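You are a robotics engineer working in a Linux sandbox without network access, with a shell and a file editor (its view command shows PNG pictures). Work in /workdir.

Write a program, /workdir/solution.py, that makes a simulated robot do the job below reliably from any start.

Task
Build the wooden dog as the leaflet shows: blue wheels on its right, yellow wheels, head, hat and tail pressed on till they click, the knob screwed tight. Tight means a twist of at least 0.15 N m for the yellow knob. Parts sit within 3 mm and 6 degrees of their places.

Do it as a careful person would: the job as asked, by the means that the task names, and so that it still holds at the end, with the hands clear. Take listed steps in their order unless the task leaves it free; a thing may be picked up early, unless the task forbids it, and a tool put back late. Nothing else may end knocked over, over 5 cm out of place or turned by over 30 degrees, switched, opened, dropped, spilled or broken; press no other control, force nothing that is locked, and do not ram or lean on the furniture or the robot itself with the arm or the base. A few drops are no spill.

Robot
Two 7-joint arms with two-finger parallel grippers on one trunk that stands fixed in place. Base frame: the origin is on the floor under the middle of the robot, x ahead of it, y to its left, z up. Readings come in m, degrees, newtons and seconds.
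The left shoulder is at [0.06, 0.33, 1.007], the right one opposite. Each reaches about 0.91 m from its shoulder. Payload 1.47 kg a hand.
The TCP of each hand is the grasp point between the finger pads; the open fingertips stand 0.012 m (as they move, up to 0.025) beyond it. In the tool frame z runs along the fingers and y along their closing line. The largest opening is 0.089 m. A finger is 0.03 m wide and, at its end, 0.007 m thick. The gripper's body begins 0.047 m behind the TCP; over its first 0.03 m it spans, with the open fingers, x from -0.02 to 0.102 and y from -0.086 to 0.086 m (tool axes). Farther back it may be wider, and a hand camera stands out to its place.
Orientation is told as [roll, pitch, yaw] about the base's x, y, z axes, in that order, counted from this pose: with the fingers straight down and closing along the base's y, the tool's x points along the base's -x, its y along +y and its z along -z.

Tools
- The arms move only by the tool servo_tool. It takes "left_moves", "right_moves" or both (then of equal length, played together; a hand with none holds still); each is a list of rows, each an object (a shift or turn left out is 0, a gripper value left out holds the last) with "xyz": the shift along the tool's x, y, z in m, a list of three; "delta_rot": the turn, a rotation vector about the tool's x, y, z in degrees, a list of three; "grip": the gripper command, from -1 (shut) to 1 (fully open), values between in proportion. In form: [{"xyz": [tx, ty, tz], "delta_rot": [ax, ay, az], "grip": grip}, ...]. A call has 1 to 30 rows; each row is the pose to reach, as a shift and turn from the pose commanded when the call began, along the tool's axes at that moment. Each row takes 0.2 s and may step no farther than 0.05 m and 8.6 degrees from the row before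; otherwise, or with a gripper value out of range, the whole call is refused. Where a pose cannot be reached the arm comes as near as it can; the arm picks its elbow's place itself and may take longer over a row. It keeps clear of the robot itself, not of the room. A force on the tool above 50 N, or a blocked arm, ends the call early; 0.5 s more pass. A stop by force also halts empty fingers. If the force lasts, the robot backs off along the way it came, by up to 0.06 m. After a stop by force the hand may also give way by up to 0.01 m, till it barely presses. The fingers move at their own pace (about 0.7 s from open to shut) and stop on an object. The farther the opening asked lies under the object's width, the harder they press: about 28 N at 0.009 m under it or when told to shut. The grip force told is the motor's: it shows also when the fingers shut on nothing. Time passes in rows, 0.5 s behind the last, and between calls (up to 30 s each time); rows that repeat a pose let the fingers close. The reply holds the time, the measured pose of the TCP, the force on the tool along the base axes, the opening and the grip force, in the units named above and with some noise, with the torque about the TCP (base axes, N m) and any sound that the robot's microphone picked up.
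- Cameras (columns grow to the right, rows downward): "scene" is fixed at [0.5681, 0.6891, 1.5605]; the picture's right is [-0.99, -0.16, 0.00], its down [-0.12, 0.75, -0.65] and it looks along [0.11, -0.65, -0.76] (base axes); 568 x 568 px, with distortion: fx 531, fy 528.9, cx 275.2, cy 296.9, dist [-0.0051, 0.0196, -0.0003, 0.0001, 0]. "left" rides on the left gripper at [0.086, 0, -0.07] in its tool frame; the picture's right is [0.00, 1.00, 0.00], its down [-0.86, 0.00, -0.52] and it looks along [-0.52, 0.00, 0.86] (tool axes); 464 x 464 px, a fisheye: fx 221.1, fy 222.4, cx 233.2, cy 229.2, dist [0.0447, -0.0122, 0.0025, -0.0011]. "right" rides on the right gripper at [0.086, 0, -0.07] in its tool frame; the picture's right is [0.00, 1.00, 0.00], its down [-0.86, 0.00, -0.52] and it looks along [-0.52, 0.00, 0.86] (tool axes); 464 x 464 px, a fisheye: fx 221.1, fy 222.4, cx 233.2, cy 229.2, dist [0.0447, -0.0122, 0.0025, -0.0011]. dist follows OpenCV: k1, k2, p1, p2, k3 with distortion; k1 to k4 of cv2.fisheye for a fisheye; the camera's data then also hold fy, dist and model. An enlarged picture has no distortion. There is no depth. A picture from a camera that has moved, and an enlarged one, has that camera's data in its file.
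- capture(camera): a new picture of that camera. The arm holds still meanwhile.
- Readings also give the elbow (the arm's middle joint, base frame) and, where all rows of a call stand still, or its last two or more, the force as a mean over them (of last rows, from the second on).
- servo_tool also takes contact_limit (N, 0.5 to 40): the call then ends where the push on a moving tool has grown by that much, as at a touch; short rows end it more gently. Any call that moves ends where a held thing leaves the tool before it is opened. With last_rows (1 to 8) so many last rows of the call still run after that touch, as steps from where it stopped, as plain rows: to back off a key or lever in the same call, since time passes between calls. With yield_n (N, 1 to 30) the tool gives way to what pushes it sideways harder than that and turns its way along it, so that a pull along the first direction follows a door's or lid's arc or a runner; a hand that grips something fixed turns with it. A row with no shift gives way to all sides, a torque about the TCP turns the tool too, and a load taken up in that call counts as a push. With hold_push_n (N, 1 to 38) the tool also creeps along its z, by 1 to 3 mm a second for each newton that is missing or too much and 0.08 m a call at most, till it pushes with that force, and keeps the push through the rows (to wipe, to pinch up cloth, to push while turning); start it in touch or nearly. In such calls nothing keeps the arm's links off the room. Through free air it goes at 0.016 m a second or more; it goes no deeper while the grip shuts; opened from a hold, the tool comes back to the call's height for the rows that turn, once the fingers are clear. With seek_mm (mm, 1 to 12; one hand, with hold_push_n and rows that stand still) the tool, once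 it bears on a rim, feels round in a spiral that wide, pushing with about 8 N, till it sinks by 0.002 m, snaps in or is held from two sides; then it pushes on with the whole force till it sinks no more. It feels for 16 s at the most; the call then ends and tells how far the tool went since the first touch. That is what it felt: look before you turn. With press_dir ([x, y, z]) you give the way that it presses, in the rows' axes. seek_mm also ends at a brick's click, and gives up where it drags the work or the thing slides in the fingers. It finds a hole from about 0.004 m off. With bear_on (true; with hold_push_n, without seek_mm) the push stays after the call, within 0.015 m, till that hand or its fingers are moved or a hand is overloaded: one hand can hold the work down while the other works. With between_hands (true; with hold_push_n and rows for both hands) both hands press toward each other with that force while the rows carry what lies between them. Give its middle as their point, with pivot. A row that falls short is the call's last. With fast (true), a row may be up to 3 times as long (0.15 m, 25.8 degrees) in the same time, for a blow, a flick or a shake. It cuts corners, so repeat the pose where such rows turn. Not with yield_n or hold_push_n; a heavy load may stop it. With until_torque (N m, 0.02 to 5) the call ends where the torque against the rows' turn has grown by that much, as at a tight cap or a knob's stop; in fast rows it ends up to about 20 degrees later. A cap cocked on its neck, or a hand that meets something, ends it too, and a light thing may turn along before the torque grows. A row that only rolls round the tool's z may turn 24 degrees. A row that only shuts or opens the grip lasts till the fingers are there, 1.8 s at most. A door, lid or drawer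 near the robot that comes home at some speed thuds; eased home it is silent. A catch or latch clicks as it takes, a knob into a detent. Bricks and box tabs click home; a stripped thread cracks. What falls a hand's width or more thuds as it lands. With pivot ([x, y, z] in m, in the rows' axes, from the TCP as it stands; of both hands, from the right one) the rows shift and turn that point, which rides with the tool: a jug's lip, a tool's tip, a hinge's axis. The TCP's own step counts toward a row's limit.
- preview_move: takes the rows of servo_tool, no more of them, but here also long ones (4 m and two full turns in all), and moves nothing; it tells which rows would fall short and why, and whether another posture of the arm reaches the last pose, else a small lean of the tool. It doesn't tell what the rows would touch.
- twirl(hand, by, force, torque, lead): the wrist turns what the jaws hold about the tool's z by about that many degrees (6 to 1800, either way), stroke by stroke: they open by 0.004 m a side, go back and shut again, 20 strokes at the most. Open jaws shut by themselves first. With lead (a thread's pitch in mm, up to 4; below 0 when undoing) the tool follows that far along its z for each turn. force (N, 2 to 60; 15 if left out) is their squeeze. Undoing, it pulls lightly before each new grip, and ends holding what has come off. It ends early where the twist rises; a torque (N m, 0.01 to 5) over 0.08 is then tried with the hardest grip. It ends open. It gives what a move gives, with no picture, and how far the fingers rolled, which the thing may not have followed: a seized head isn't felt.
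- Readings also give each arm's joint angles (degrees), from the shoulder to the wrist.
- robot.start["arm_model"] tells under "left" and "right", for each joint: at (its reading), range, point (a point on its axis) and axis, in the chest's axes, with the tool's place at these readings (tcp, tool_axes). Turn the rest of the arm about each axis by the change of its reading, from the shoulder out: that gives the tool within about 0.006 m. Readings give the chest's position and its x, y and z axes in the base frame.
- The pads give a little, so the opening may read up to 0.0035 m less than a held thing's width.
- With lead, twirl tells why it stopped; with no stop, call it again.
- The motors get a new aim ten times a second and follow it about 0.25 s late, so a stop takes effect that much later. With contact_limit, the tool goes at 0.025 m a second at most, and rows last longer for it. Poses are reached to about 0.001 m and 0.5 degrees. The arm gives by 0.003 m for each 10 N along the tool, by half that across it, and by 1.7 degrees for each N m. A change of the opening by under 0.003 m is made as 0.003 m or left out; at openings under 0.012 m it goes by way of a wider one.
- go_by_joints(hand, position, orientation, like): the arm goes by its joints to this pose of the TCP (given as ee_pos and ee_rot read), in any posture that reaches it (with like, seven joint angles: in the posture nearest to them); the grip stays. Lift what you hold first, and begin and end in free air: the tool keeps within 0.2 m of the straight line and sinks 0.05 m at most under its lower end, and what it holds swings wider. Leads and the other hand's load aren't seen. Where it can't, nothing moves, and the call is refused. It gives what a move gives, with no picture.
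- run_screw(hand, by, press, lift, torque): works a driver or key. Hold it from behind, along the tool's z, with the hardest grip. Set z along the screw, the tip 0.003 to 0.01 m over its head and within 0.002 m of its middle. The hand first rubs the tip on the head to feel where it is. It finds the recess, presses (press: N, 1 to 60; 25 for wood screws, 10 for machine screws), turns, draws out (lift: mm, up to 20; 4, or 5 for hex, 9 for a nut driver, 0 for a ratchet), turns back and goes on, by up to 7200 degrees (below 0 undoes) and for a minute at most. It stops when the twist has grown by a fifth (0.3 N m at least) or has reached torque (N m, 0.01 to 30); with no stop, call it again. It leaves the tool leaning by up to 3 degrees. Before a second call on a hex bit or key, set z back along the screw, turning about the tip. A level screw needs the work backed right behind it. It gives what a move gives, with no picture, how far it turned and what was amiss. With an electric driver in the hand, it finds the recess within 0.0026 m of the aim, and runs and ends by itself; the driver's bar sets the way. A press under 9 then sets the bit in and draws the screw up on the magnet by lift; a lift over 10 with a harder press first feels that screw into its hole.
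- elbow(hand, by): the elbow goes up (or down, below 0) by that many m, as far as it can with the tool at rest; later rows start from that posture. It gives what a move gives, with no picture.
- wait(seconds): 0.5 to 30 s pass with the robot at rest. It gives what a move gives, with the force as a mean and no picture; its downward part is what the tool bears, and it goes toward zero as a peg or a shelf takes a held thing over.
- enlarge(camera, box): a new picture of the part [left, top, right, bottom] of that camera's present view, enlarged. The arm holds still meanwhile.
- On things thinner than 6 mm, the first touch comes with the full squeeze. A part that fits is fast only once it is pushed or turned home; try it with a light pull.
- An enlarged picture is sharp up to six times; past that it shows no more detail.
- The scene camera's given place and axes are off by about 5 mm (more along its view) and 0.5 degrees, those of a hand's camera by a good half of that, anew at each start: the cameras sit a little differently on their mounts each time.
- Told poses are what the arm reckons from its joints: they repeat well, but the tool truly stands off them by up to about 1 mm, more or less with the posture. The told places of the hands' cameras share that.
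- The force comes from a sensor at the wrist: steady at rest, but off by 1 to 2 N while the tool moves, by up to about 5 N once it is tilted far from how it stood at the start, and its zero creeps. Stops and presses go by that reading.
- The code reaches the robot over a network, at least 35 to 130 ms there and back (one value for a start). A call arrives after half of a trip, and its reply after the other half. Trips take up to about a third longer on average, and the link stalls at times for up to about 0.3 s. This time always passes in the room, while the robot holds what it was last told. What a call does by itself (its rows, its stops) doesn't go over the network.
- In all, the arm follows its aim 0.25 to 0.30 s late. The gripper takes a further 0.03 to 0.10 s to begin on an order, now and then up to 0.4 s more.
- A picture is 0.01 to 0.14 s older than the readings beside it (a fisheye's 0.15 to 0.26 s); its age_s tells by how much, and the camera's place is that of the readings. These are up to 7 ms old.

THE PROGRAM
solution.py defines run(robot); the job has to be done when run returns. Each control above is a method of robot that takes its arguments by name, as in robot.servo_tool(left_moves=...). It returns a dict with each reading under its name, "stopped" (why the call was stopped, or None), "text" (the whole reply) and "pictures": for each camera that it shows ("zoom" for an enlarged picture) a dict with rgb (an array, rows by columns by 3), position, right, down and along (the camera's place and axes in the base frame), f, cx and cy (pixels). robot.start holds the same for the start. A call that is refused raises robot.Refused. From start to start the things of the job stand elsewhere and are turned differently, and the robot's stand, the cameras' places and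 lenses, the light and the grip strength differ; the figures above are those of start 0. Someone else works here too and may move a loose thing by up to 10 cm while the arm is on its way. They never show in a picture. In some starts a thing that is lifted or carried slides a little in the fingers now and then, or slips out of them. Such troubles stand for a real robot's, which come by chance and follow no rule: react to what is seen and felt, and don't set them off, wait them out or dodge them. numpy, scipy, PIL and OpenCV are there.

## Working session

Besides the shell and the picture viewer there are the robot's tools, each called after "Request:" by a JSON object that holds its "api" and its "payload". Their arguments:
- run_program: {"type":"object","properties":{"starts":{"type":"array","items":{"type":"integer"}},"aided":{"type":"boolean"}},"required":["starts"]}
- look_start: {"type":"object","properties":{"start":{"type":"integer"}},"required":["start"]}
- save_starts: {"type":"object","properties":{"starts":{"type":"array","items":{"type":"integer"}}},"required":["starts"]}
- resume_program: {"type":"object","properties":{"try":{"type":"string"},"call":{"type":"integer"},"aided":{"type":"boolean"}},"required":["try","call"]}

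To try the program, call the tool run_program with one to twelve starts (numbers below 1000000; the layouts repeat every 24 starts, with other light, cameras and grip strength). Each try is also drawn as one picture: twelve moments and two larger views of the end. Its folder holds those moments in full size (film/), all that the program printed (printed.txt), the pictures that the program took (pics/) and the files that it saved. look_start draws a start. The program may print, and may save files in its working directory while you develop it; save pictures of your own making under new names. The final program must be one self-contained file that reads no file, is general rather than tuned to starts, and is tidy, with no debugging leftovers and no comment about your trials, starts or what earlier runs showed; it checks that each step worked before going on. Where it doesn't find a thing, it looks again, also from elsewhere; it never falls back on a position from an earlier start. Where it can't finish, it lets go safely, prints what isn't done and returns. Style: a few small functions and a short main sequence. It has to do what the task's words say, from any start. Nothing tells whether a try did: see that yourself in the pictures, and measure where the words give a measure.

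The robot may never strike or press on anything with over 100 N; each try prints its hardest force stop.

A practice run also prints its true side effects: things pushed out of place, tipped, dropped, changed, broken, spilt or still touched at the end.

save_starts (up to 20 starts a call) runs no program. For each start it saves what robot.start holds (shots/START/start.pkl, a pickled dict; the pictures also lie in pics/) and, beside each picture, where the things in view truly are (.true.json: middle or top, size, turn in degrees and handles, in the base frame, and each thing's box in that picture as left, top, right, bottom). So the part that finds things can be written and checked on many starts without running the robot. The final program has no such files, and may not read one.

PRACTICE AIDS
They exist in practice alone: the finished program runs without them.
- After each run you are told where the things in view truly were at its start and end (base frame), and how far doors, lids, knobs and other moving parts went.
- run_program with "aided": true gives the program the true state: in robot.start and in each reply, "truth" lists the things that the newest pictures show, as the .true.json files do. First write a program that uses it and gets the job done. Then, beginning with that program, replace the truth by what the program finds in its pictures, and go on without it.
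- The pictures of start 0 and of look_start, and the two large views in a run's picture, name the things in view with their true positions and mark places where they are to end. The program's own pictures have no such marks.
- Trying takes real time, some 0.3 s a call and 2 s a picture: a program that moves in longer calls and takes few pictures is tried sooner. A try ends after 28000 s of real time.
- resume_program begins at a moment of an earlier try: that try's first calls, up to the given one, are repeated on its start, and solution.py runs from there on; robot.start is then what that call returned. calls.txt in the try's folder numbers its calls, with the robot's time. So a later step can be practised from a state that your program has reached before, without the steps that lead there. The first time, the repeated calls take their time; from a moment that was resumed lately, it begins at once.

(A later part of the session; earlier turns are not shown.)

View /workdir/runs/003_start0/pics/003_zoom.png

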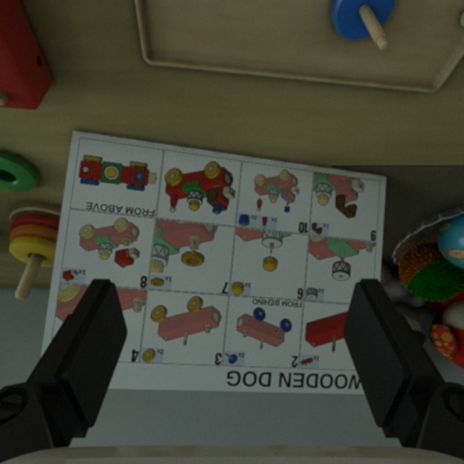

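View /workdir/runs/003_start0/film.png

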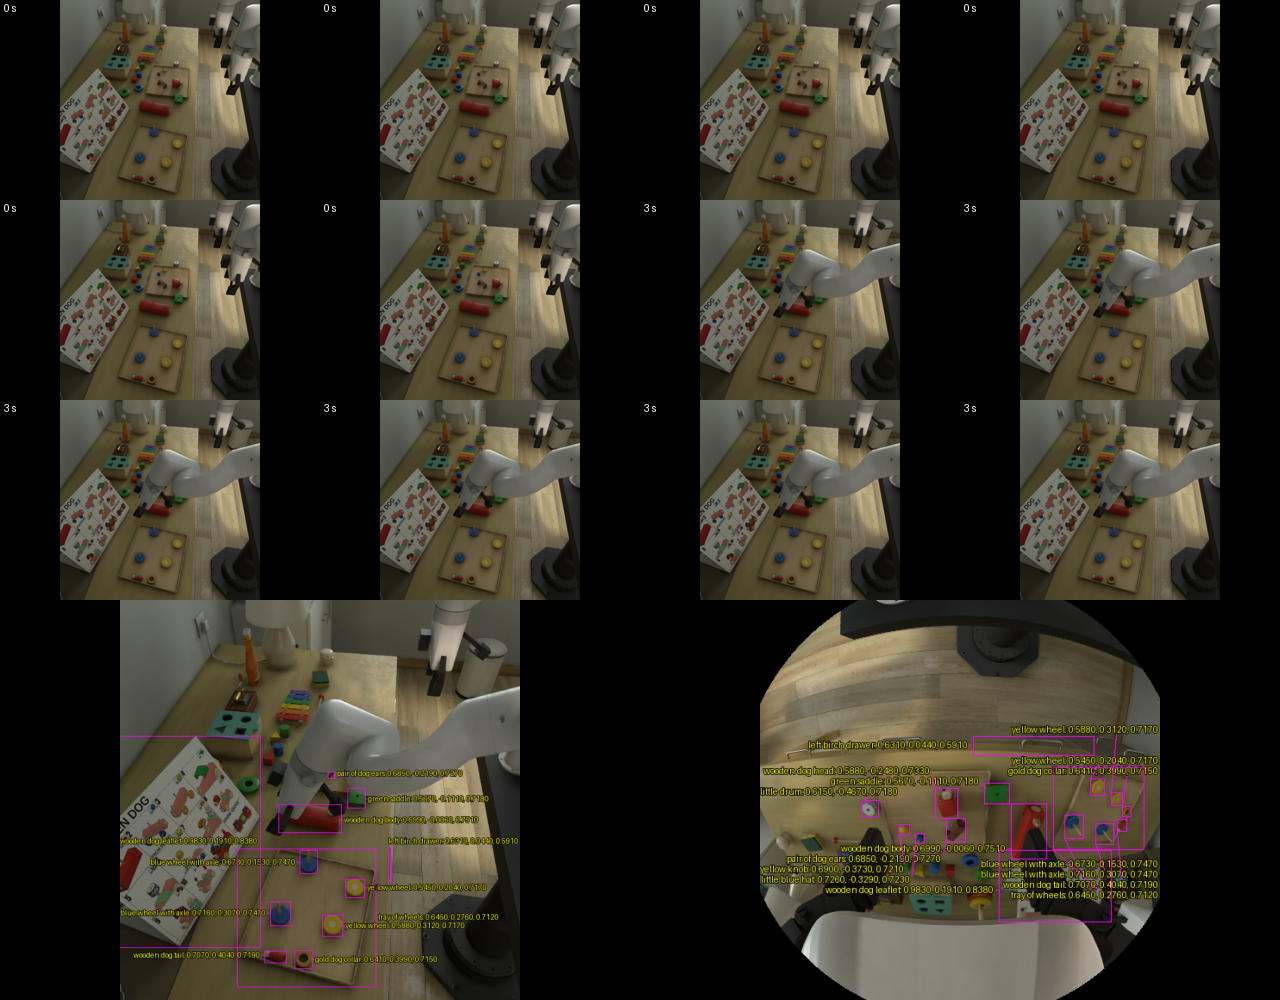

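```bash
cd /workdir; cat > solution.py <<'EOF'
import numpy as np, cv2
from scipy.spatial.transform import Rotation as Rot
from PIL import Image
R0=np.diag([-1.,1,-1])
def rot_of(e): return Rot.from_euler('xyz',e,degrees=True).as_matrix()@R0
def proj(c,P):
    d=np.array(P)-c['position']; v=np.array([d@c['right'],d@c['down'],d@c['along']])
    r=np.hypot(v[0],v[1]); t=np.arctan2(r,v[2]); k=c['dist']
    td=t*(1+k[0]*t**2+k[1]*t**4+k[2]*t**6+k[3]*t**8)
    return np.array([c['cx']+c['f']*td*v[0]/r,c['cy']+c['fy']*td*v[1]/r])
def run(robot):
    st=robot.start
    def go(hand,p,R):
        nonlocal st
        p0=np.array(st[hand+'_ee_pos']);Ra=rot_of(st[hand+'_ee_rot'])
        d=Ra.T@(np.array(p)-p0); rv=Rot.from_matrix(Ra.T@R).as_rotvec(degrees=True)
        n=int(max(np.linalg.norm(d)/0.04,np.linalg.norm(rv)/7))+1
        st=robot.servo_tool(**{hand+'_moves':[dict(xyz=list(d*(i+1)/n),delta_rot=list(rv*(i+1)/n)) for i in range(n)]})
        print(st[hand+'_ee_pos'],st[hand+'_ee_rot'],st['stopped'])
    go('left',[0.76,0.2,1.03],rot_of([0,-45,0]))
    c=robot.capture(camera='left')['pictures']['left']
    ctr=np.array([0.983,0.191,0.838]); a=np.radians(-101); u=np.array([np.cos(a),np.sin(a),0]); n=np.array([-u[1],u[0],0])
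    up=n*0.55+np.array([0,0,0.83])
    ims=[]
    for j in (0.06,-0.035,-0.125):
        row=[]
        for i in (-1.5,-.5,.5,1.5):
            q=proj(c,ctr+u*i*0.1+up*j-n*0.02)
            z=robot.enlarge(camera='left',box=[int(q[0]-39),int(q[1]-39),int(q[0]+39),int(q[1]+39)])['pictures']['zoom']['rgb']
            row.append(z[::-1,::-1])
        ims.append(np.hstack(row))
    Image.fromarray(np.vstack(ims)).save('leaf.png')
EOF
```

```text
(no output)
```

Request:
{"api": "run_program", "payload": {"starts": [0]}}

```text
start 0: the program ran to its end; ended at 4 s after 14 calls; force stops 0; side effects: none; picture: runs/004_start0/film.png
truly, at the start (base frame, m): wooden dog body middle [0.699, -0.006, 0.751], turned -6.0 degrees; blue wheel with axle middle [0.673, 0.153, 0.747], turned 115.0 degrees; blue wheel with axle middle [0.716, 0.307, 0.747], turned 121.0 degrees; gold dog collar middle [0.641, 0.399, 0.715], turned 51.0 degrees; pair of dog ears middle [0.685, -0.219, 0.727], turned 54.0 degrees; green saddle middle [0.567, -0.111, 0.718], turned 179.0 degrees; little drum middle [0.615, -0.467, 0.718], turned -91.0 degrees; yellow wheel middle [0.545, 0.204, 0.717], turned 44.0 degrees; yellow wheel middle [0.588, 0.312, 0.717], turned 16.0 degrees; wooden dog head middle [0.588, -0.248, 0.733], turned 17.0 degrees; yellow knob middle [0.69, -0.373, 0.721], turned 164.0 degrees; wooden dog tail middle [0.707, 0.404, 0.719], turned -6.0 degrees; little blue hat middle [0.726, -0.329, 0.723], turned 92.0 degrees; tray of dog parts middle [0.644, -0.279, 0.712], turned -89.0 degrees
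truly, at the end (base frame, m): wooden dog body middle [0.699, -0.006, 0.751], turned -6.0 degrees; blue wheel with axle middle [0.673, 0.153, 0.747], turned 115.0 degrees; blue wheel with axle middle [0.716, 0.307, 0.747], turned 121.0 degrees; gold dog collar middle [0.641, 0.399, 0.715], turned 51.0 degrees; pair of dog ears middle [0.685, -0.219, 0.727], turned 54.0 degrees; green saddle middle [0.567, -0.111, 0.718], turned 179.0 degrees; little drum middle [0.615, -0.467, 0.718], turned -91.0 degrees; yellow wheel middle [0.545, 0.204, 0.717], turned 44.0 degrees; yellow wheel middle [0.588, 0.312, 0.717], turned 16.0 degrees; wooden dog head middle [0.588, -0.248, 0.733], turned 17.0 degrees; yellow knob middle [0.69, -0.373, 0.721], turned 164.0 degrees; wooden dog tail middle [0.707, 0.404, 0.719], turned -6.0 degrees; little blue hat middle [0.726, -0.329, 0.723], turned 92.0 degrees; wooden dog leaflet middle [0.983, 0.191, 0.838], turned -101.0 degrees; tray of wheels middle [0.645, 0.276, 0.712], turned -96.0 degrees; tray of dog parts middle [0.644, -0.279, 0.712], turned -89.0 degrees
[0.7601, 0.2005, 1.0299] [0.1, -44.7, -0.1] None
```

View /workdir/runs/004_start0/leaf.png

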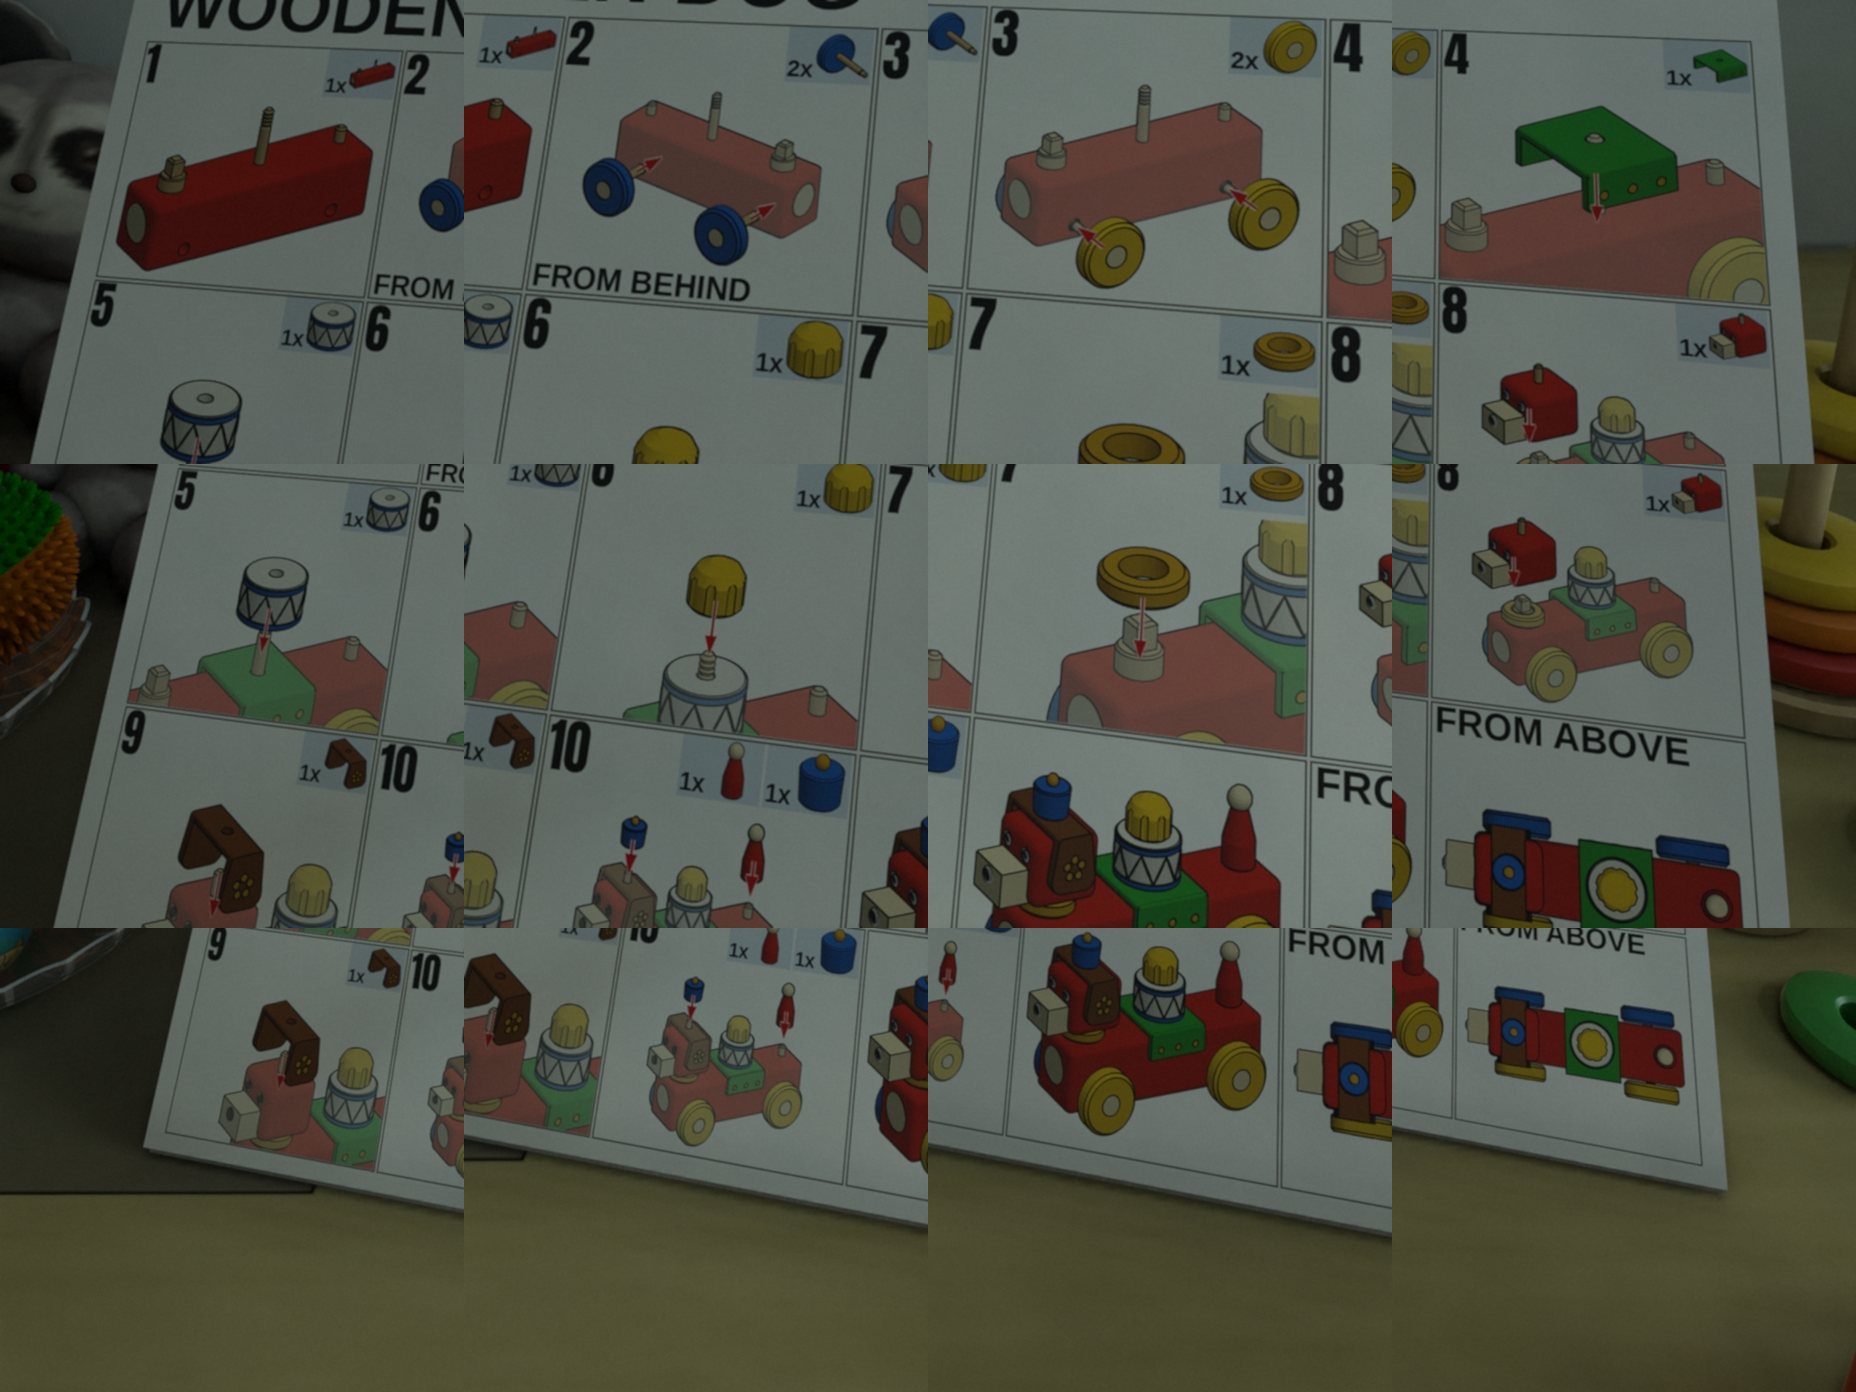

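```bash
cd /workdir; cat > solution.py <<'EOF'
import numpy as np, cv2, pickle
from scipy.spatial.transform import Rotation as Rot
from PIL import Image
R0=np.diag([-1.,1,-1])
def rot_of(e): return Rot.from_euler('xyz',e,degrees=True).as_matrix()@R0
def proj(c,P):
    d=np.array(P)-c['position']; v=np.array([d@c['right'],d@c['down'],d@c['along']])
    r=np.hypot(v[0],v[1]); t=np.arctan2(r,v[2]); k=c['dist']
    td=t*(1+k[0]*t**2+k[1]*t**4+k[2]*t**6+k[3]*t**8)
    return np.array([c['cx']+c['f']*td*v[0]/r,c['cy']+c['fy']*td*v[1]/r])
def run(robot):
    st=robot.start
    T=st['truth']
    def go(hand,p,R):
        nonlocal st
        p0=np.array(st[hand+'_ee_pos']);Ra=rot_of(st[hand+'_ee_rot'])
        d=Ra.T@(np.array(p)-p0); rv=Rot.from_matrix(Ra.T@R).as_rotvec(degrees=True)
        n=int(max(np.linalg.norm(d)/0.04,np.linalg.norm(rv)/7))+1
        st=robot.servo_tool(**{hand+'_moves':[dict(xyz=list(d*(i+1)/n),delta_rot=list(rv*(i+1)/n)) for i in range(n)]})
        print(st[hand+'_ee_pos'],st[hand+'_ee_rot'],st['stopped'],st[hand+'_joint angles'])
    out=[]
    for hand in ('left','right'):
        home=st[hand+'_ee_pos']
        for t in T:
            P=np.array(t['centre'])
            if 'tray' in t['name'] or (P[1]>-0.05)!=(hand=='left'): continue
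            for off,pitch in (([0.086,0,0.10],0),([-0.03,0,0.09],-15)):
                go(hand,P+off,rot_of([0,pitch,0]))
                c=robot.capture(camera=hand)['pictures'][hand]
                q=proj(c,P); h=100 if 'body' in t['name'] else 58
                z=robot.enlarge(camera=hand,box=[int(max(q[0]-h,0)),int(max(q[1]-h,0)),int(q[0]+h),int(q[1]+h)])['pictures']['zoom']
                out.append((t,c,z))
        go(hand,home,R0)
    pickle.dump(out,open('views.pkl','wb'))
EOF
```

```text
(no output)
```

Request:
{"api": "run_program", "payload": {"starts": [0], "aided": true}}

```text
start 0: the program ran to its end; ended at 65 s after 80 calls; force stops 0; side effects: none; picture: runs/005_start0/film.png
truly, at the start (base frame, m): wooden dog body middle [0.699, -0.006, 0.751], turned -6.0 degrees; blue wheel with axle middle [0.673, 0.153, 0.747], turned 115.0 degrees; blue wheel with axle middle [0.716, 0.307, 0.747], turned 121.0 degrees; gold dog collar middle [0.641, 0.399, 0.715], turned 51.0 degrees; pair of dog ears middle [0.685, -0.219, 0.727], turned 54.0 degrees; green saddle middle [0.567, -0.111, 0.718], turned 179.0 degrees; little drum middle [0.615, -0.467, 0.718], turned -91.0 degrees; yellow wheel middle [0.545, 0.204, 0.717], turned 44.0 degrees; yellow wheel middle [0.588, 0.312, 0.717], turned 16.0 degrees; wooden dog head middle [0.588, -0.248, 0.733], turned 17.0 degrees; yellow knob middle [0.69, -0.373, 0.721], turned 164.0 degrees; wooden dog tail middle [0.707, 0.404, 0.719], turned -6.0 degrees; little blue hat middle [0.726, -0.329, 0.723], turned 92.0 degrees; tray of dog parts middle [0.644, -0.279, 0.712], turned -89.0 degrees
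truly, at the end (base frame, m): wooden dog body middle [0.699, -0.006, 0.751], turned -6.0 degrees; blue wheel with axle middle [0.673, 0.153, 0.747], turned 115.0 degrees; blue wheel with axle middle [0.716, 0.307, 0.747], turned 121.0 degrees; gold dog collar middle [0.641, 0.399, 0.715], turned 51.0 degrees; pair of dog ears middle [0.685, -0.219, 0.727], turned 54.0 degrees; green saddle middle [0.567, -0.111, 0.718], turned 179.0 degrees; little drum middle [0.615, -0.467, 0.718], turned -91.0 degrees; yellow wheel middle [0.545, 0.204, 0.717], turned 44.0 degrees; yellow wheel middle [0.588, 0.312, 0.717], turned 16.0 degrees; wooden dog head middle [0.588, -0.248, 0.733], turned 17.0 degrees; yellow knob middle [0.69, -0.373, 0.721], turned 164.0 degrees; wooden dog tail middle [0.707, 0.404, 0.719], turned -6.0 degrees; little blue hat middle [0.726, -0.329, 0.723], turned 92.0 degrees; tray of dog parts middle [0.644, -0.279, 0.712], turned -89.0 degrees
truly, parts that move: left birch drawer slides from 0 (shut) to 304 (open) mm: 0 at the start, 0 to 0 on the way, 0 at the end; top grey drawer slides from 0 (shut) to 296 (open) mm: 0 at the start, 0 to 0 on the way, 0 at the end; middle birch drawer slides from 0 (shut) to 304 (open) mm: 0 at the start, 0 to 0 on the way, 0 at the end
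5, 0.1539, 0.8467] [0.1, -0.2, 0.0] None [17.2, 74.0, -17.6, 20.3, 16.8, 86.4, -168.8]
[0.645, 0.1512, 0.8372] [0.1, -14.9, -0.2] None [36.1, 28.6, -19.6, 107.7, 8.0, 31.3, -166.6]
[0.7839, 0.292, 0.8467] [0.0, -1.7, -0.1] None [2.3, 76.5, 5.6, 15.3, -5.5, 86.6, -176.3]
[0.6858, 0.3054, 0.8376] [0.0, -15.2, 0.3] None [-43.2, 44.5, 54.8, 101.3, -53.0, 44.7, -144.8]
[0.7269, 0.4, 0.8145] [0.2, 0.3, -0.2] None [-33.3, 60.7, 49.2, 66.2, -44.4, 71.4, -166.4]
[0.6113, 0.3997, 0.8045] [0.0, -14.9, 0.3] None [-62.0, 38.5, 56.2, 118.6, -54.8, 33.7, -150.6]
[0.6314, 0.2045, 0.8172] [0.2, 0.0, 0.1] None [-31.3, 48.0, 56.2, 96.1, -45.0, 61.2, -140.5]
[0.5138, 0.2045, 0.8072] [-0.1, -15.5, -0.1] None [-49.6, 23.0, 62.9, 136.9, -56.8, 27.2, -121.1]
[0.6742, 0.3104, 0.8147] [-0.2, 0.7, 0.0] None [-35.9, 51.9, 52.6, 86.6, -43.5, 64.4, -154.1]
[0.5586, 0.313, 0.8076] [0.2, -15.5, 0.0] None [-60.6, 28.6, 60.4, 131.6, -56.0, 27.9, -137.6]
[0.7808, 0.3973, 0.8176] [-0.3, -0.7, -0.1] None [-15.2, 79.9, 59.8, 22.5, -58.1, 87.7, -176.0]
[0.6766, 0.4045, 0.8085] [0.1, -15.2, 0.1] None [-61.7, 60.8, 69.3, 101.2, -71.9, 53.5, -147.0]
[0.3767, 0.1111, 1.0719] [0.0, 0.2, 0.0] None [-72.2, 37.7, 127.0, 116.3, -29.1, 88.9, -118.0]
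[0.7706, -0.221, 0.827] [0.3, -0.4, -0.3] None [172.9, -79.2, -108.2, 31.5, -68.8, 89.5, -157.1]
[0.6549, -0.2184, 0.8185] [-0.4, -14.8, 0.4] None [132.5, -66.6, -101.6, 103.9, -82.1, 65.4, -124.8]
[0.6531, -0.1111, 0.8181] [0.1, 0.0, 0.0] None [156.2, -71.1, -103.3, 79.5, -68.7, 81.0, -128.1]
[0.5378, -0.1096, 0.8075] [0.1, -14.8, 0.1] None [136.2, -61.9, -98.6, 121.3, -84.5, 64.9, -102.6]
[0.7002, -0.4663, 0.8179] [0.2, 0.3, 0.2] None [129.3, -72.6, -104.7, 70.9, -68.3, 82.7, -163.7]
[0.5855, -0.4669, 0.8094] [-0.4, -15.5, -0.2] None [93.7, -67.4, -98.2, 119.0, -82.4, 59.3, -147.5]
[0.6731, -0.2496, 0.8313] [0.1, 0.1, -0.1] None [140.9, -68.3, -103.0, 83.5, -66.4, 80.5, -139.9]
[0.559, -0.2463, 0.824] [0.0, -14.7, 0.1] None [114.1, -60.8, -94.9, 126.4, -81.8, 61.7, -119.2]
[0.776, -0.3733, 0.8212] [0.1, -0.1, 0.3] None [160.3, -79.2, -109.5, 32.5, -67.7, 88.9, -169.6]
[0.6596, -0.3734, 0.811] [-0.3, -15.0, -0.5] None [115.7, -66.1, -103.1, 105.7, -79.8, 60.2, -140.0]
[0.7884, -0.3349, 0.8221] [0.1, -2.4, 0.1] None [164.3, -79.7, -109.9, 30.8, -68.1, 86.7, -167.0]
[0.6957, -0.3293, 0.8131] [-0.1, -15.1, 0.0] None [126.2, -67.3, -105.2, 96.9, -78.6, 61.7, -139.1]
[0.4135, -0.2104, 1.074] [0.1, -0.1, 0.0] None [102.0, -50.2, -53.3, 116.8, -38.4, 96.8, -124.2]
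```

```bash
cd /workdir; cat > mont.py <<'EOF'
import numpy as np, cv2
def mont(ims,name,cols=4,gain=1.0,size=None):
    ims=[np.clip(i.astype(float)*gain,0,255).astype(np.uint8) for i in ims]
    if size: ims=[cv2.resize(i,(size,size),interpolation=cv2.INTER_AREA) for i in ims]
    while len(ims)%cols: ims.append(np.zeros_like(ims[0]))
    cv2.imwrite(name,np.vstack([np.hstack(ims[i:i+cols]) for i in range(0,len(ims),cols)])[...,::-1])
EOF
python3 -c "
import pickle
from mont import *
v=pickle.load(open('runs/005_start0/views.pkl','rb'))
print([t['name'] for t,c,z in v])
mont([v[i][2]['rgb'] for i in (0,1,2,3,6,7,8,9,12,13)]+[v[0][1]['rgb'],v[1][1]['rgb']],'pics/a.png',gain=1.6)
mont([z['rgb'] for t,c,z in v[14:]],'pics/b.png',gain=1.4)
"
```

```text
['wooden dog body', 'wooden dog body', 'blue wheel with axle', 'blue wheel with axle', 'blue wheel with axle', 'blue wheel with axle', 'gold dog collar', 'gold dog collar', 'yellow wheel', 'yellow wheel', 'yellow wheel', 'yellow wheel', 'wooden dog tail', 'wooden dog tail', 'pair of dog ears', 'pair of dog ears', 'green saddle', 'green saddle', 'little drum', 'little drum', 'wooden dog head', 'wooden dog head', 'yellow knob', 'yellow knob', 'little blue hat', 'little blue hat']
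```

View /workdir/pics/a.png

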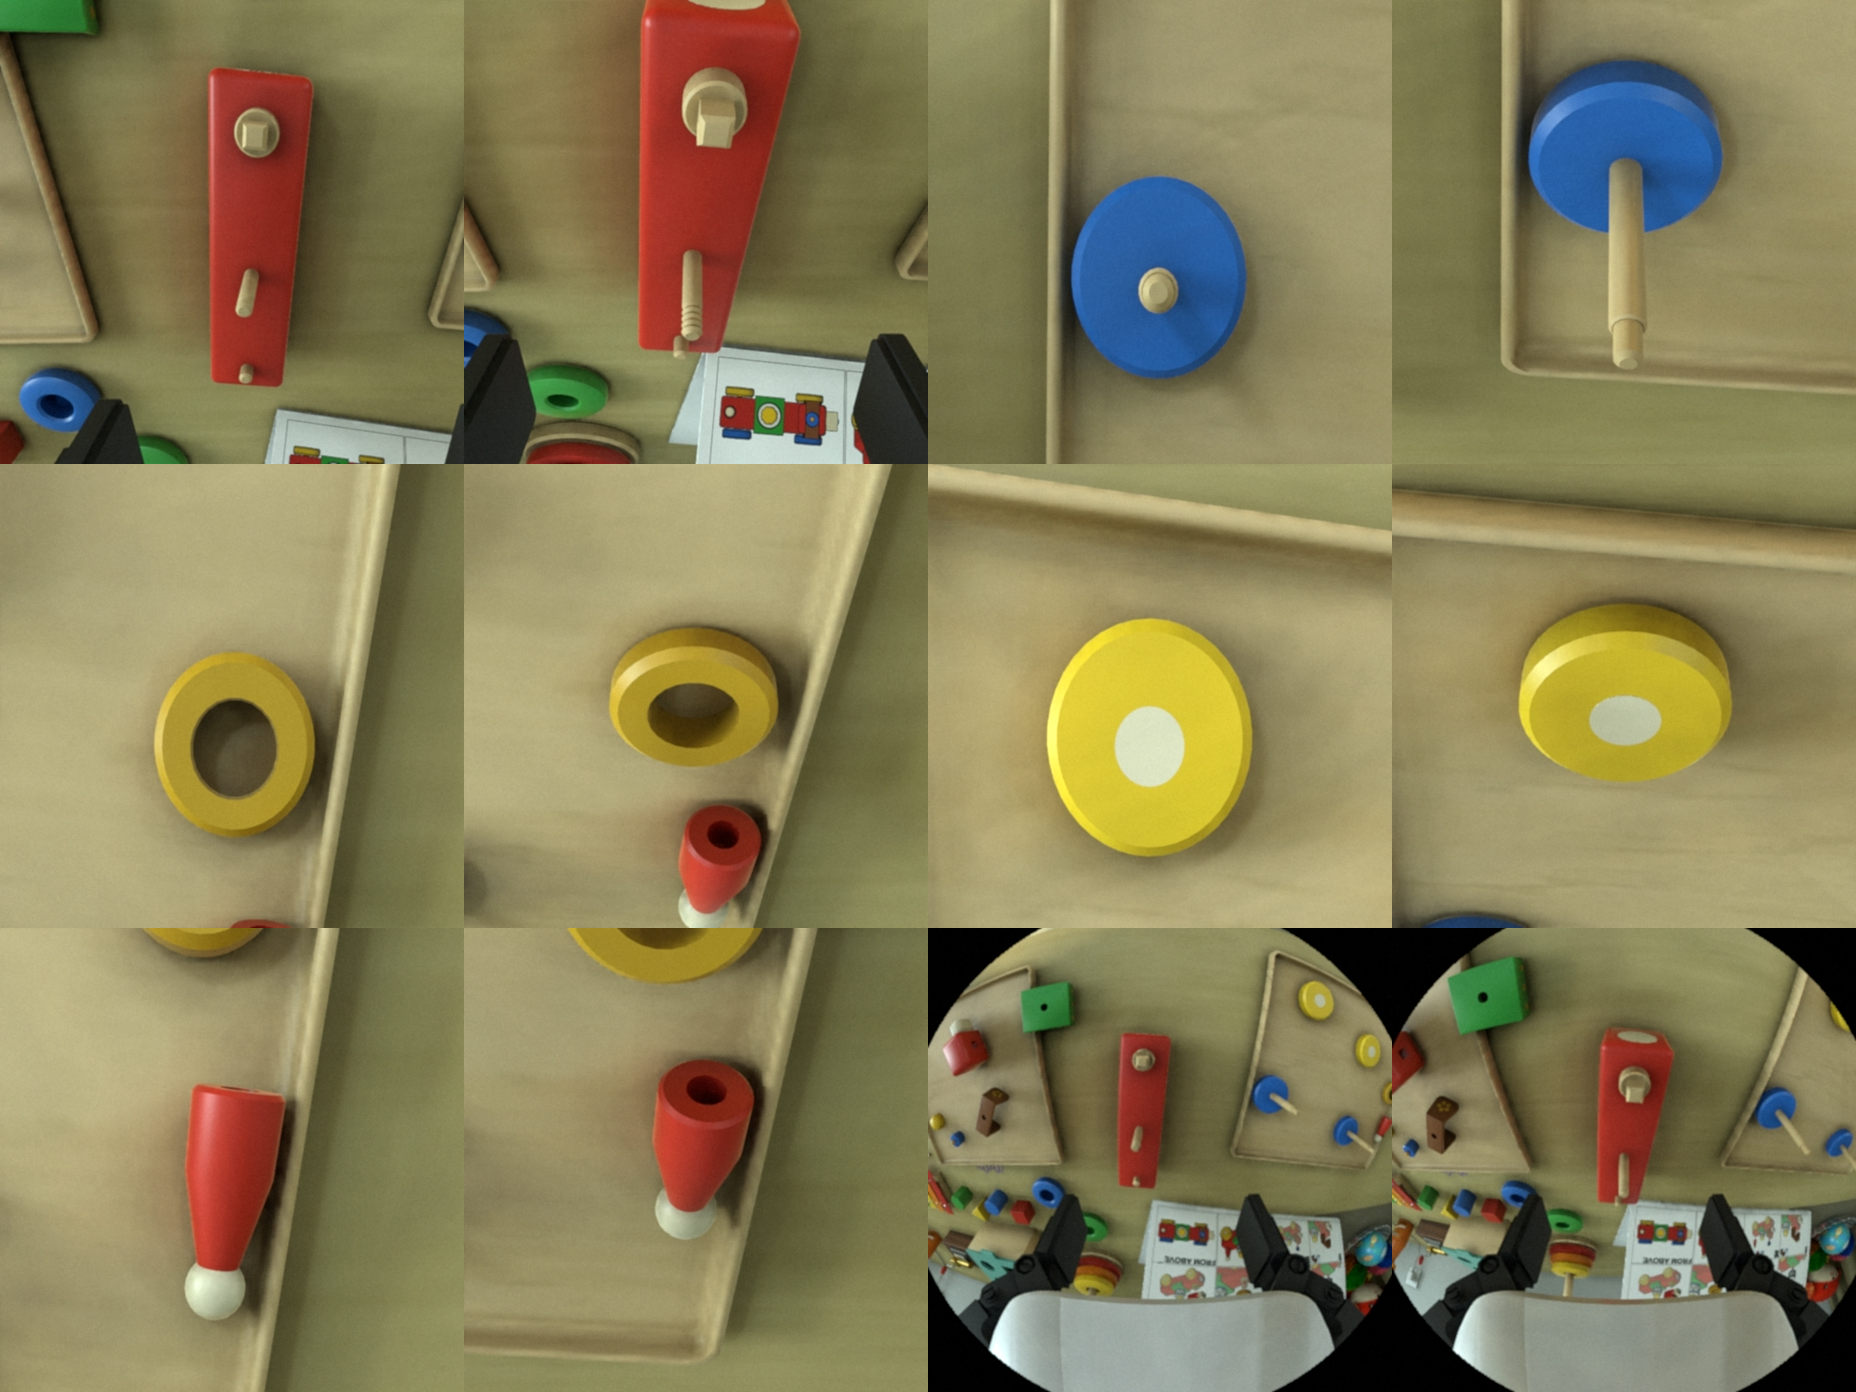

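View /workdir/pics/b.png

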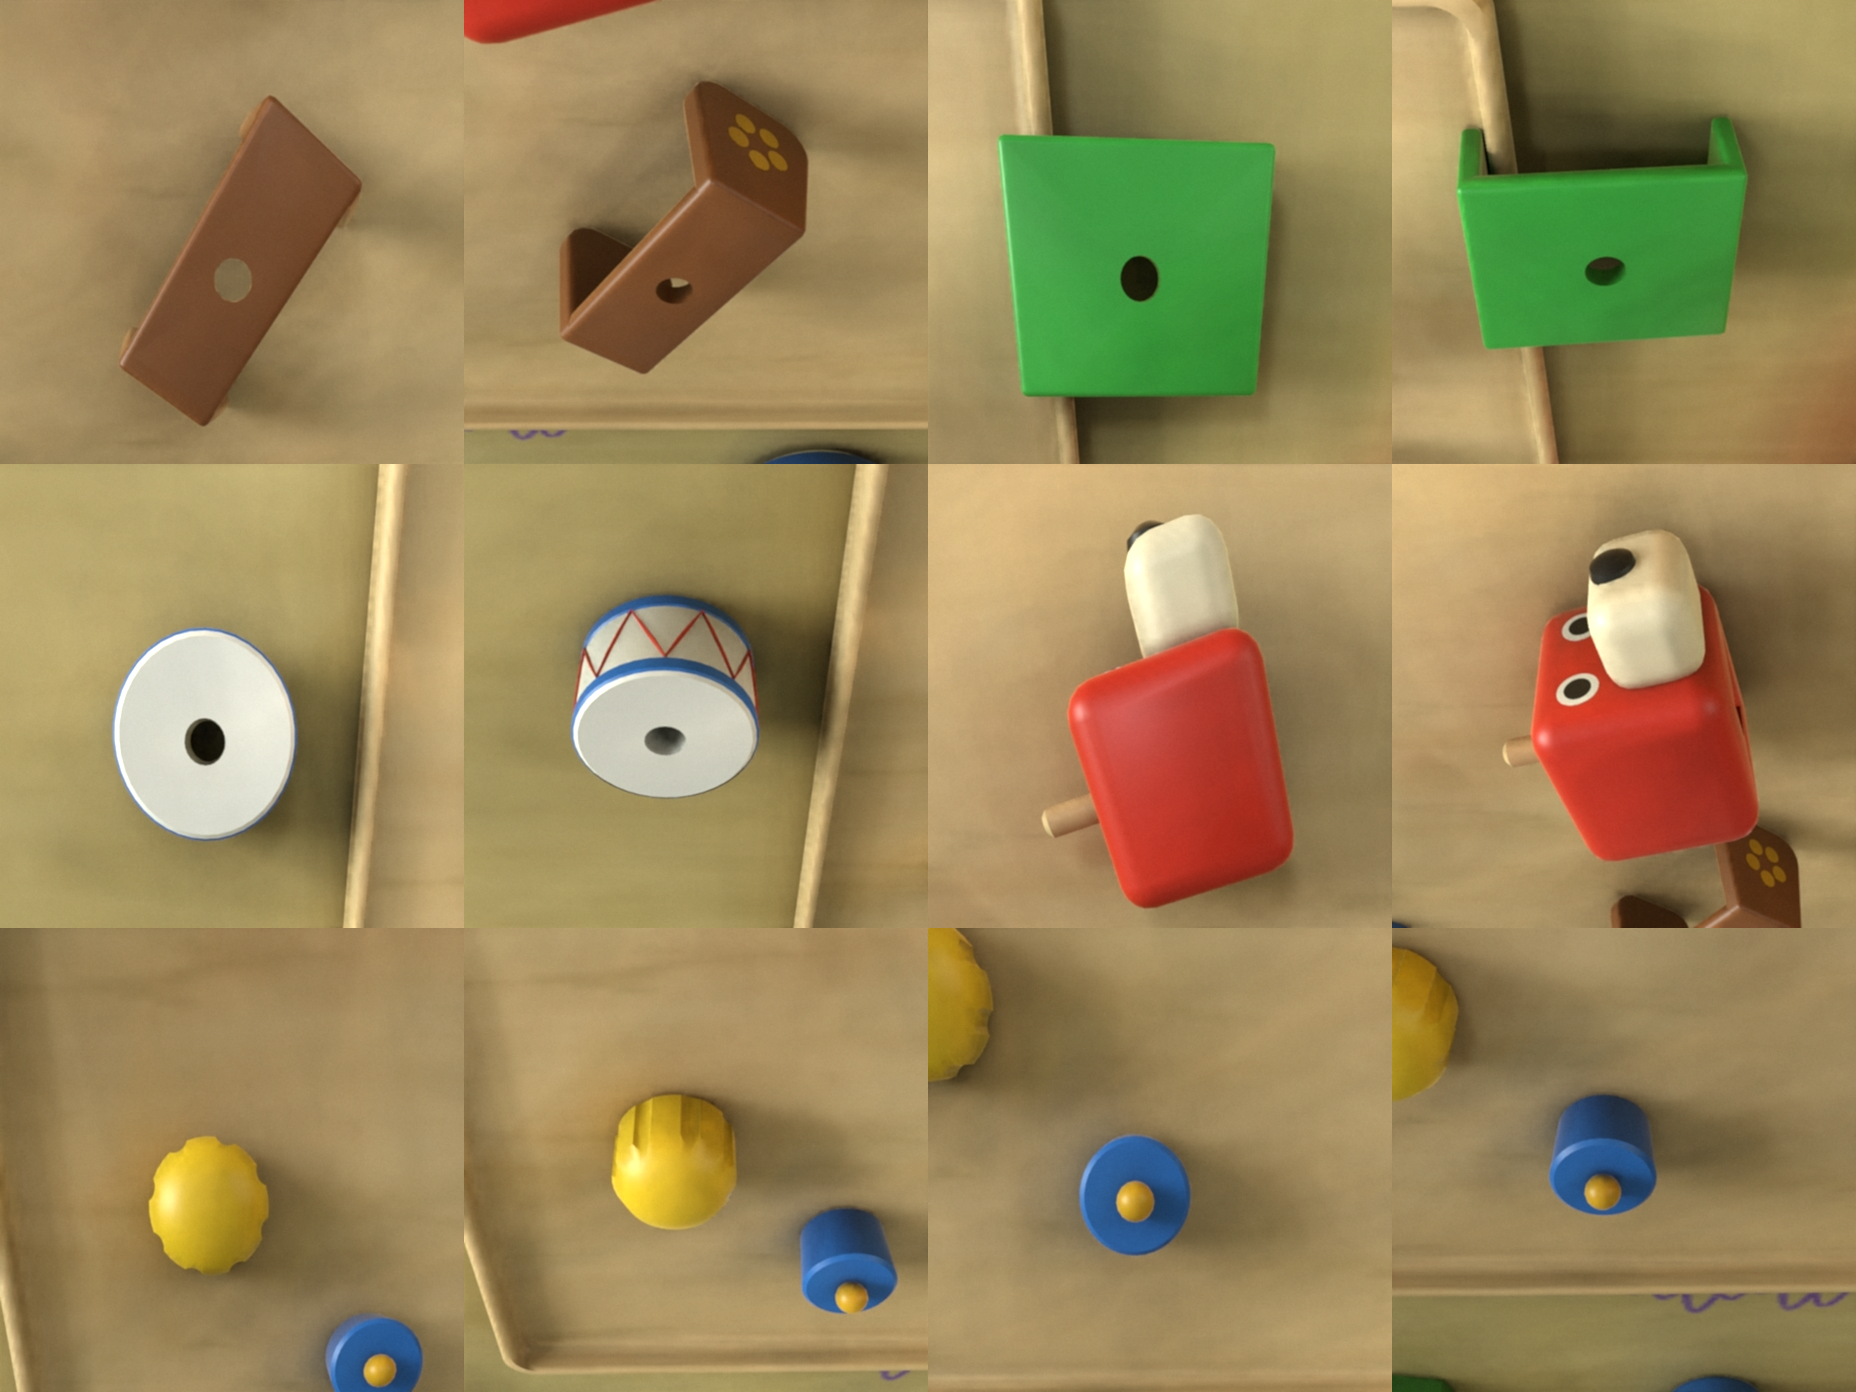

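```bash
cd /workdir; cat > truth.py <<'EOF'
import json
SH={'wooden dog body':'body','blue wheel with axle':'blue','gold dog collar':'collar','pair of dog ears':'ears','green saddle':'saddle','little drum':'drum','yellow wheel':'yellow','wooden dog head':'head','yellow knob':'knob','wooden dog tail':'tail','little blue hat':'hat'}
def truth(s):
    seen={}
    for c in ('scene','left','right'):
        for t in json.load(open(f'shots/{s}/pics/000_{c}.true.json'))['things']:
            if t['name'] in SH: seen[(t['name'],tuple(t.get('centre',[])))]=dict(t,name=SH[t['name']])
    return list(seen.values())
EOF
python3 -c "
from truth import *
import pickle,numpy as np
for s in range(24):
    T=truth(s); d=pickle.load(open(f'shots/{s}/start.pkl','rb'))
    print(s,' '.join('%s(%d,%d,%d;%d,%d)'%(t['name'][:3],t['centre'][0]*1000,t['centre'][1]*1000,t['foot_top_z'][0]*1000,t['yaw'],t['tilt']) for t in T if t['name'] in ('head','tail','saddle','ears')),'| cam',d['pictures']['scene']['position'].round(2),d['chest position'],np.round(d['left_ee_pos'],2),d['left_ee_rot'],np.round(d['right_ee_pos'],2))
"
python3 -c "
from PIL import Image
im=Image.new('RGB',(464*4,464*3))
for k,i in enumerate((6,7,9,10,12,13,14,16,18,19,20,22)):
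    im.paste(Image.open(f'shots/{i}/pics/000_scene.png').resize((464,464)),(464*(k%4),464*(k//4)))
im.save('pics/m1.png')"
```

```text
0 ear(685,-219,710;54,0) sad(567,-111,705;179,5) hea(588,-248,710;17,90) tai(707,404,707;-6,96) | cam [0.57 0.69 1.56] [0.0, -0.0, 1.007] [0.38 0.11 1.07] [0.0, 0.0, 0.0] [ 0.41 -0.21  1.07]
1 ear(523,-61,705;-77,0) sad(585,-458,710;110,0) hea(552,-333,710;-111,90) tai(708,324,707;-178,96) | cam [ 0.21 -0.71  1.74] [0.0001, -0.0, 1.0071] [ 0.5  -0.01  1.01] [0.0, 0.0, -0.1] [ 0.24 -0.69  0.97]
2 ear(638,-76,710;89,0) sad(568,-231,710;85,0) hea(696,-4,705;173,90) tai(676,447,707;41,96) | cam [0.45 0.44 1.77] [-0.0001, 0.0001, 1.007] [0.43 0.16 1.04] [0.0, 0.0, 0.0] [ 0.43 -0.17  1.  ]
3 ear(523,-106,705;-96,0) sad(442,-329,705;-96,5) hea(527,-256,710;-70,0) tai(655,325,710;-90,0) | cam [0.37 0.23 1.82] [0.0001, -0.0001, 1.0069] [0.39 0.05 1.07] [-0.1, 0.0, -0.1] [ 0.43 -0.32  1.07]
4 ear(707,-139,710;107,0) sad(598,-207,710;-153,0) hea(588,-107,710;-108,90) tai(625,569,700;53,95) | cam [ 0.31 -0.1   2.15] [0.0001, -0.0, 1.007] [0.46 0.23 0.98] [0.0, 0.0, 0.1] [ 0.43 -0.16  1.07]
5 ear(577,-73,705;1,5) sad(721,-384,705;150,5) hea(656,-158,710;-57,90) tai(742,461,705;-108,95) | cam [ 0.42 -0.33  1.9 ] [0.0, -0.0001, 1.007] [0.44 0.14 1.03] [-0.1, 0.0, 0.0] [ 0.35 -0.61  1.01]
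6 ear(517,-123,705;67,5) sad(490,-224,705;-89,5) hea(617,-88,710;78,90) tai(697,430,710;-89,0) | cam [0.4  0.34 1.87] [-0.0001, -0.0, 1.0072] [0.41 0.22 1.07] [0.0, 0.0, 0.0] [ 0.44 -0.14  1.06]
7 ear(727,-128,710;40,0) sad(609,5,705;-26,0) hea(644,-184,710;-78,90) tai(735,475,707;159,96) | cam [0.52 0.79 1.44] [-0.0001, 0.0, 1.0069] [0.45 0.12 1.05] [0.1, 0.1, 0.0] [ 0.41 -0.22  1.06]
8 ear(659,-193,710;150,0) sad(570,-296,710;123,0) hea(559,-173,710;-136,90) tai(697,483,700;142,96) | cam [0.4  0.36 1.76] [-0.0001, 0.0001, 1.0071] [0.46 0.17 0.98] [0.0, -0.1, 0.0] [ 0.45 -0.27  0.99]
9 ear(767,-558,705;176,5) sad(609,-154,705;136,0) hea(614,-307,710;148,90) tai(753,276,707;15,96) | cam [ 0.47 -0.27  1.92] [0.0, 0.0001, 1.0071] [0.46 0.04 1.01] [0.0, 0.2, -0.2] [ 0.38 -0.27  1.07]
10 ear(702,-78,705;4,5) sad(612,-485,705;75,0) hea(610,-162,710;29,90) tai(691,464,707;15,96) | cam [0.23 0.35 2.15] [-0.0, 0.0, 1.007] [0.43 0.18 1.02] [0.0, 0.0, 0.0] [ 0.58 -0.33  1.01]
11 ear(529,-291,710;-7,0) sad(530,36,705;-122,0) hea(603,-137,710;-145,90) tai(665,434,707;-42,96) | cam [0.21 0.38 2.12] [0.0, -0.0, 1.007] [0.51 0.1  1.04] [0.0, 0.0, 0.0] [ 0.49 -0.34  1.04]
12 ear(694,-456,705;-177,5) sad(582,-106,705;16,0) hea(642,-212,710;179,90) tai(727,353,707;1,96) | cam [0.47 0.2  1.82] [0.0, 0.0, 1.0069] [0.45 0.12 1.  ] [0.0, -0.1, 0.0] [ 0.38 -0.26  1.06]
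13 ear(557,-399,705;25,0) sad(625,-101,710;61,0) hea(510,-91,710;-9,90) tai(655,475,710;-90,0) | cam [ 0.22 -0.85  1.06] [-0.0001, 0.0, 1.0071] [0.48 0.23 1.  ] [0.0, -0.1, 0.1] [ 0.44 -0.15  1.  ]
14 ear(741,-236,710;-4,0) sad(631,-297,710;-39,0) hea(637,-59,705;-2,90) tai(741,362,707;-38,96) | cam [0.34 0.43 2.09] [-0.0001, 0.0001, 1.0069] [0.45 0.12 1.04] [0.0, 0.0, 0.0] [ 0.47 -0.21  1.  ]
15 ear(605,-5,705;-120,0) sad(581,-259,710;-98,0) hea(601,-179,710;63,90) tai(711,457,705;86,95) | cam [0.45 0.37 1.78] [-0.0001, -0.0001, 1.0071] [0.42 0.19 1.07] [0.0, 0.0, 0.0] [ 0.52 -0.32  1.01]
16 ear(739,-272,710;-65,0) sad(613,-397,710;24,0) hea(602,-195,705;78,90) tai(769,242,707;175,96) | cam [ 0.29 -0.76  1.52] [-0.0, 0.0, 1.007] [0.46 0.06 0.96] [0.0, 0.1, -0.1] [ 0.39 -0.25  1.05]
17 ear(642,-126,705;168,5) sad(513,-383,705;-98,5) hea(561,-201,710;82,90) tai(705,375,710;-90,0) | cam [ 0.45 -0.01  1.84] [-0.0, 0.0001, 1.007] [0.49 0.22 0.98] [0.0, 0.1, -0.1] [ 0.41 -0.21  1.02]
18 ear(540,-166,705;108,0) sad(596,-502,710;0,0) hea(580,-338,710;15,90) tai(709,287,707;175,96) | cam [0.31 0.68 1.42] [-0.0, 0.0, 1.007] [0.46 0.01 1.06] [0.0, -0.1, 0.0] [ 0.47 -0.36  1.01]
19 ear(563,-332,705;122,5) sad(587,-63,705;45,0) hea(671,-193,710;-67,90) tai(739,435,707;-8,96) | cam [ 0.58 -0.4   1.81] [0.0001, -0.0001, 1.0071] [0.38 0.09 1.07] [0.0, 0.0, 0.1] [ 0.42 -0.2   1.07]
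20 ear(592,62,705;-112,0) sad(503,-289,705;-98,5) hea(588,-130,710;-21,90) tai(649,518,700;50,95) | cam [0.42 0.05 1.86] [0.0001, -0.0002, 1.007] [0.44 0.15 1.06] [0.1, -0.1, -0.1] [ 0.41 -0.21  1.03]
21 ear(519,-15,705;-97,0) sad(709,-202,710;160,0) hea(594,-136,710;-99,90) tai(668,428,707;-156,96) | cam [0.25 0.27 2.18] [0.0, -0.0001, 1.007] [0.43 0.16 1.03] [0.0, 0.0, 0.0] [ 0.48 -0.24  0.97]
22 ear(496,-491,705;-62,5) sad(492,-342,705;83,5) hea(577,-306,710;-70,0) tai(696,365,698;34,95) | cam [0.33 0.44 1.67] [0.0001, -0.0001, 1.007] [0.51 0.14 0.97] [0.0, 0.0, 0.0] [ 0.55 -0.31  1.  ]
23 ear(528,-133,710;-178,0) sad(632,-422,705;57,0) hea(617,-71,710;154,90) tai(698,447,707;49,96) | cam [0.39 0.79 1.48] [-0.0001, 0.0001, 1.0068] [0.38 0.26 1.07] [0.0, 0.0, 0.1] [ 0.5  -0.09  1.02]
```

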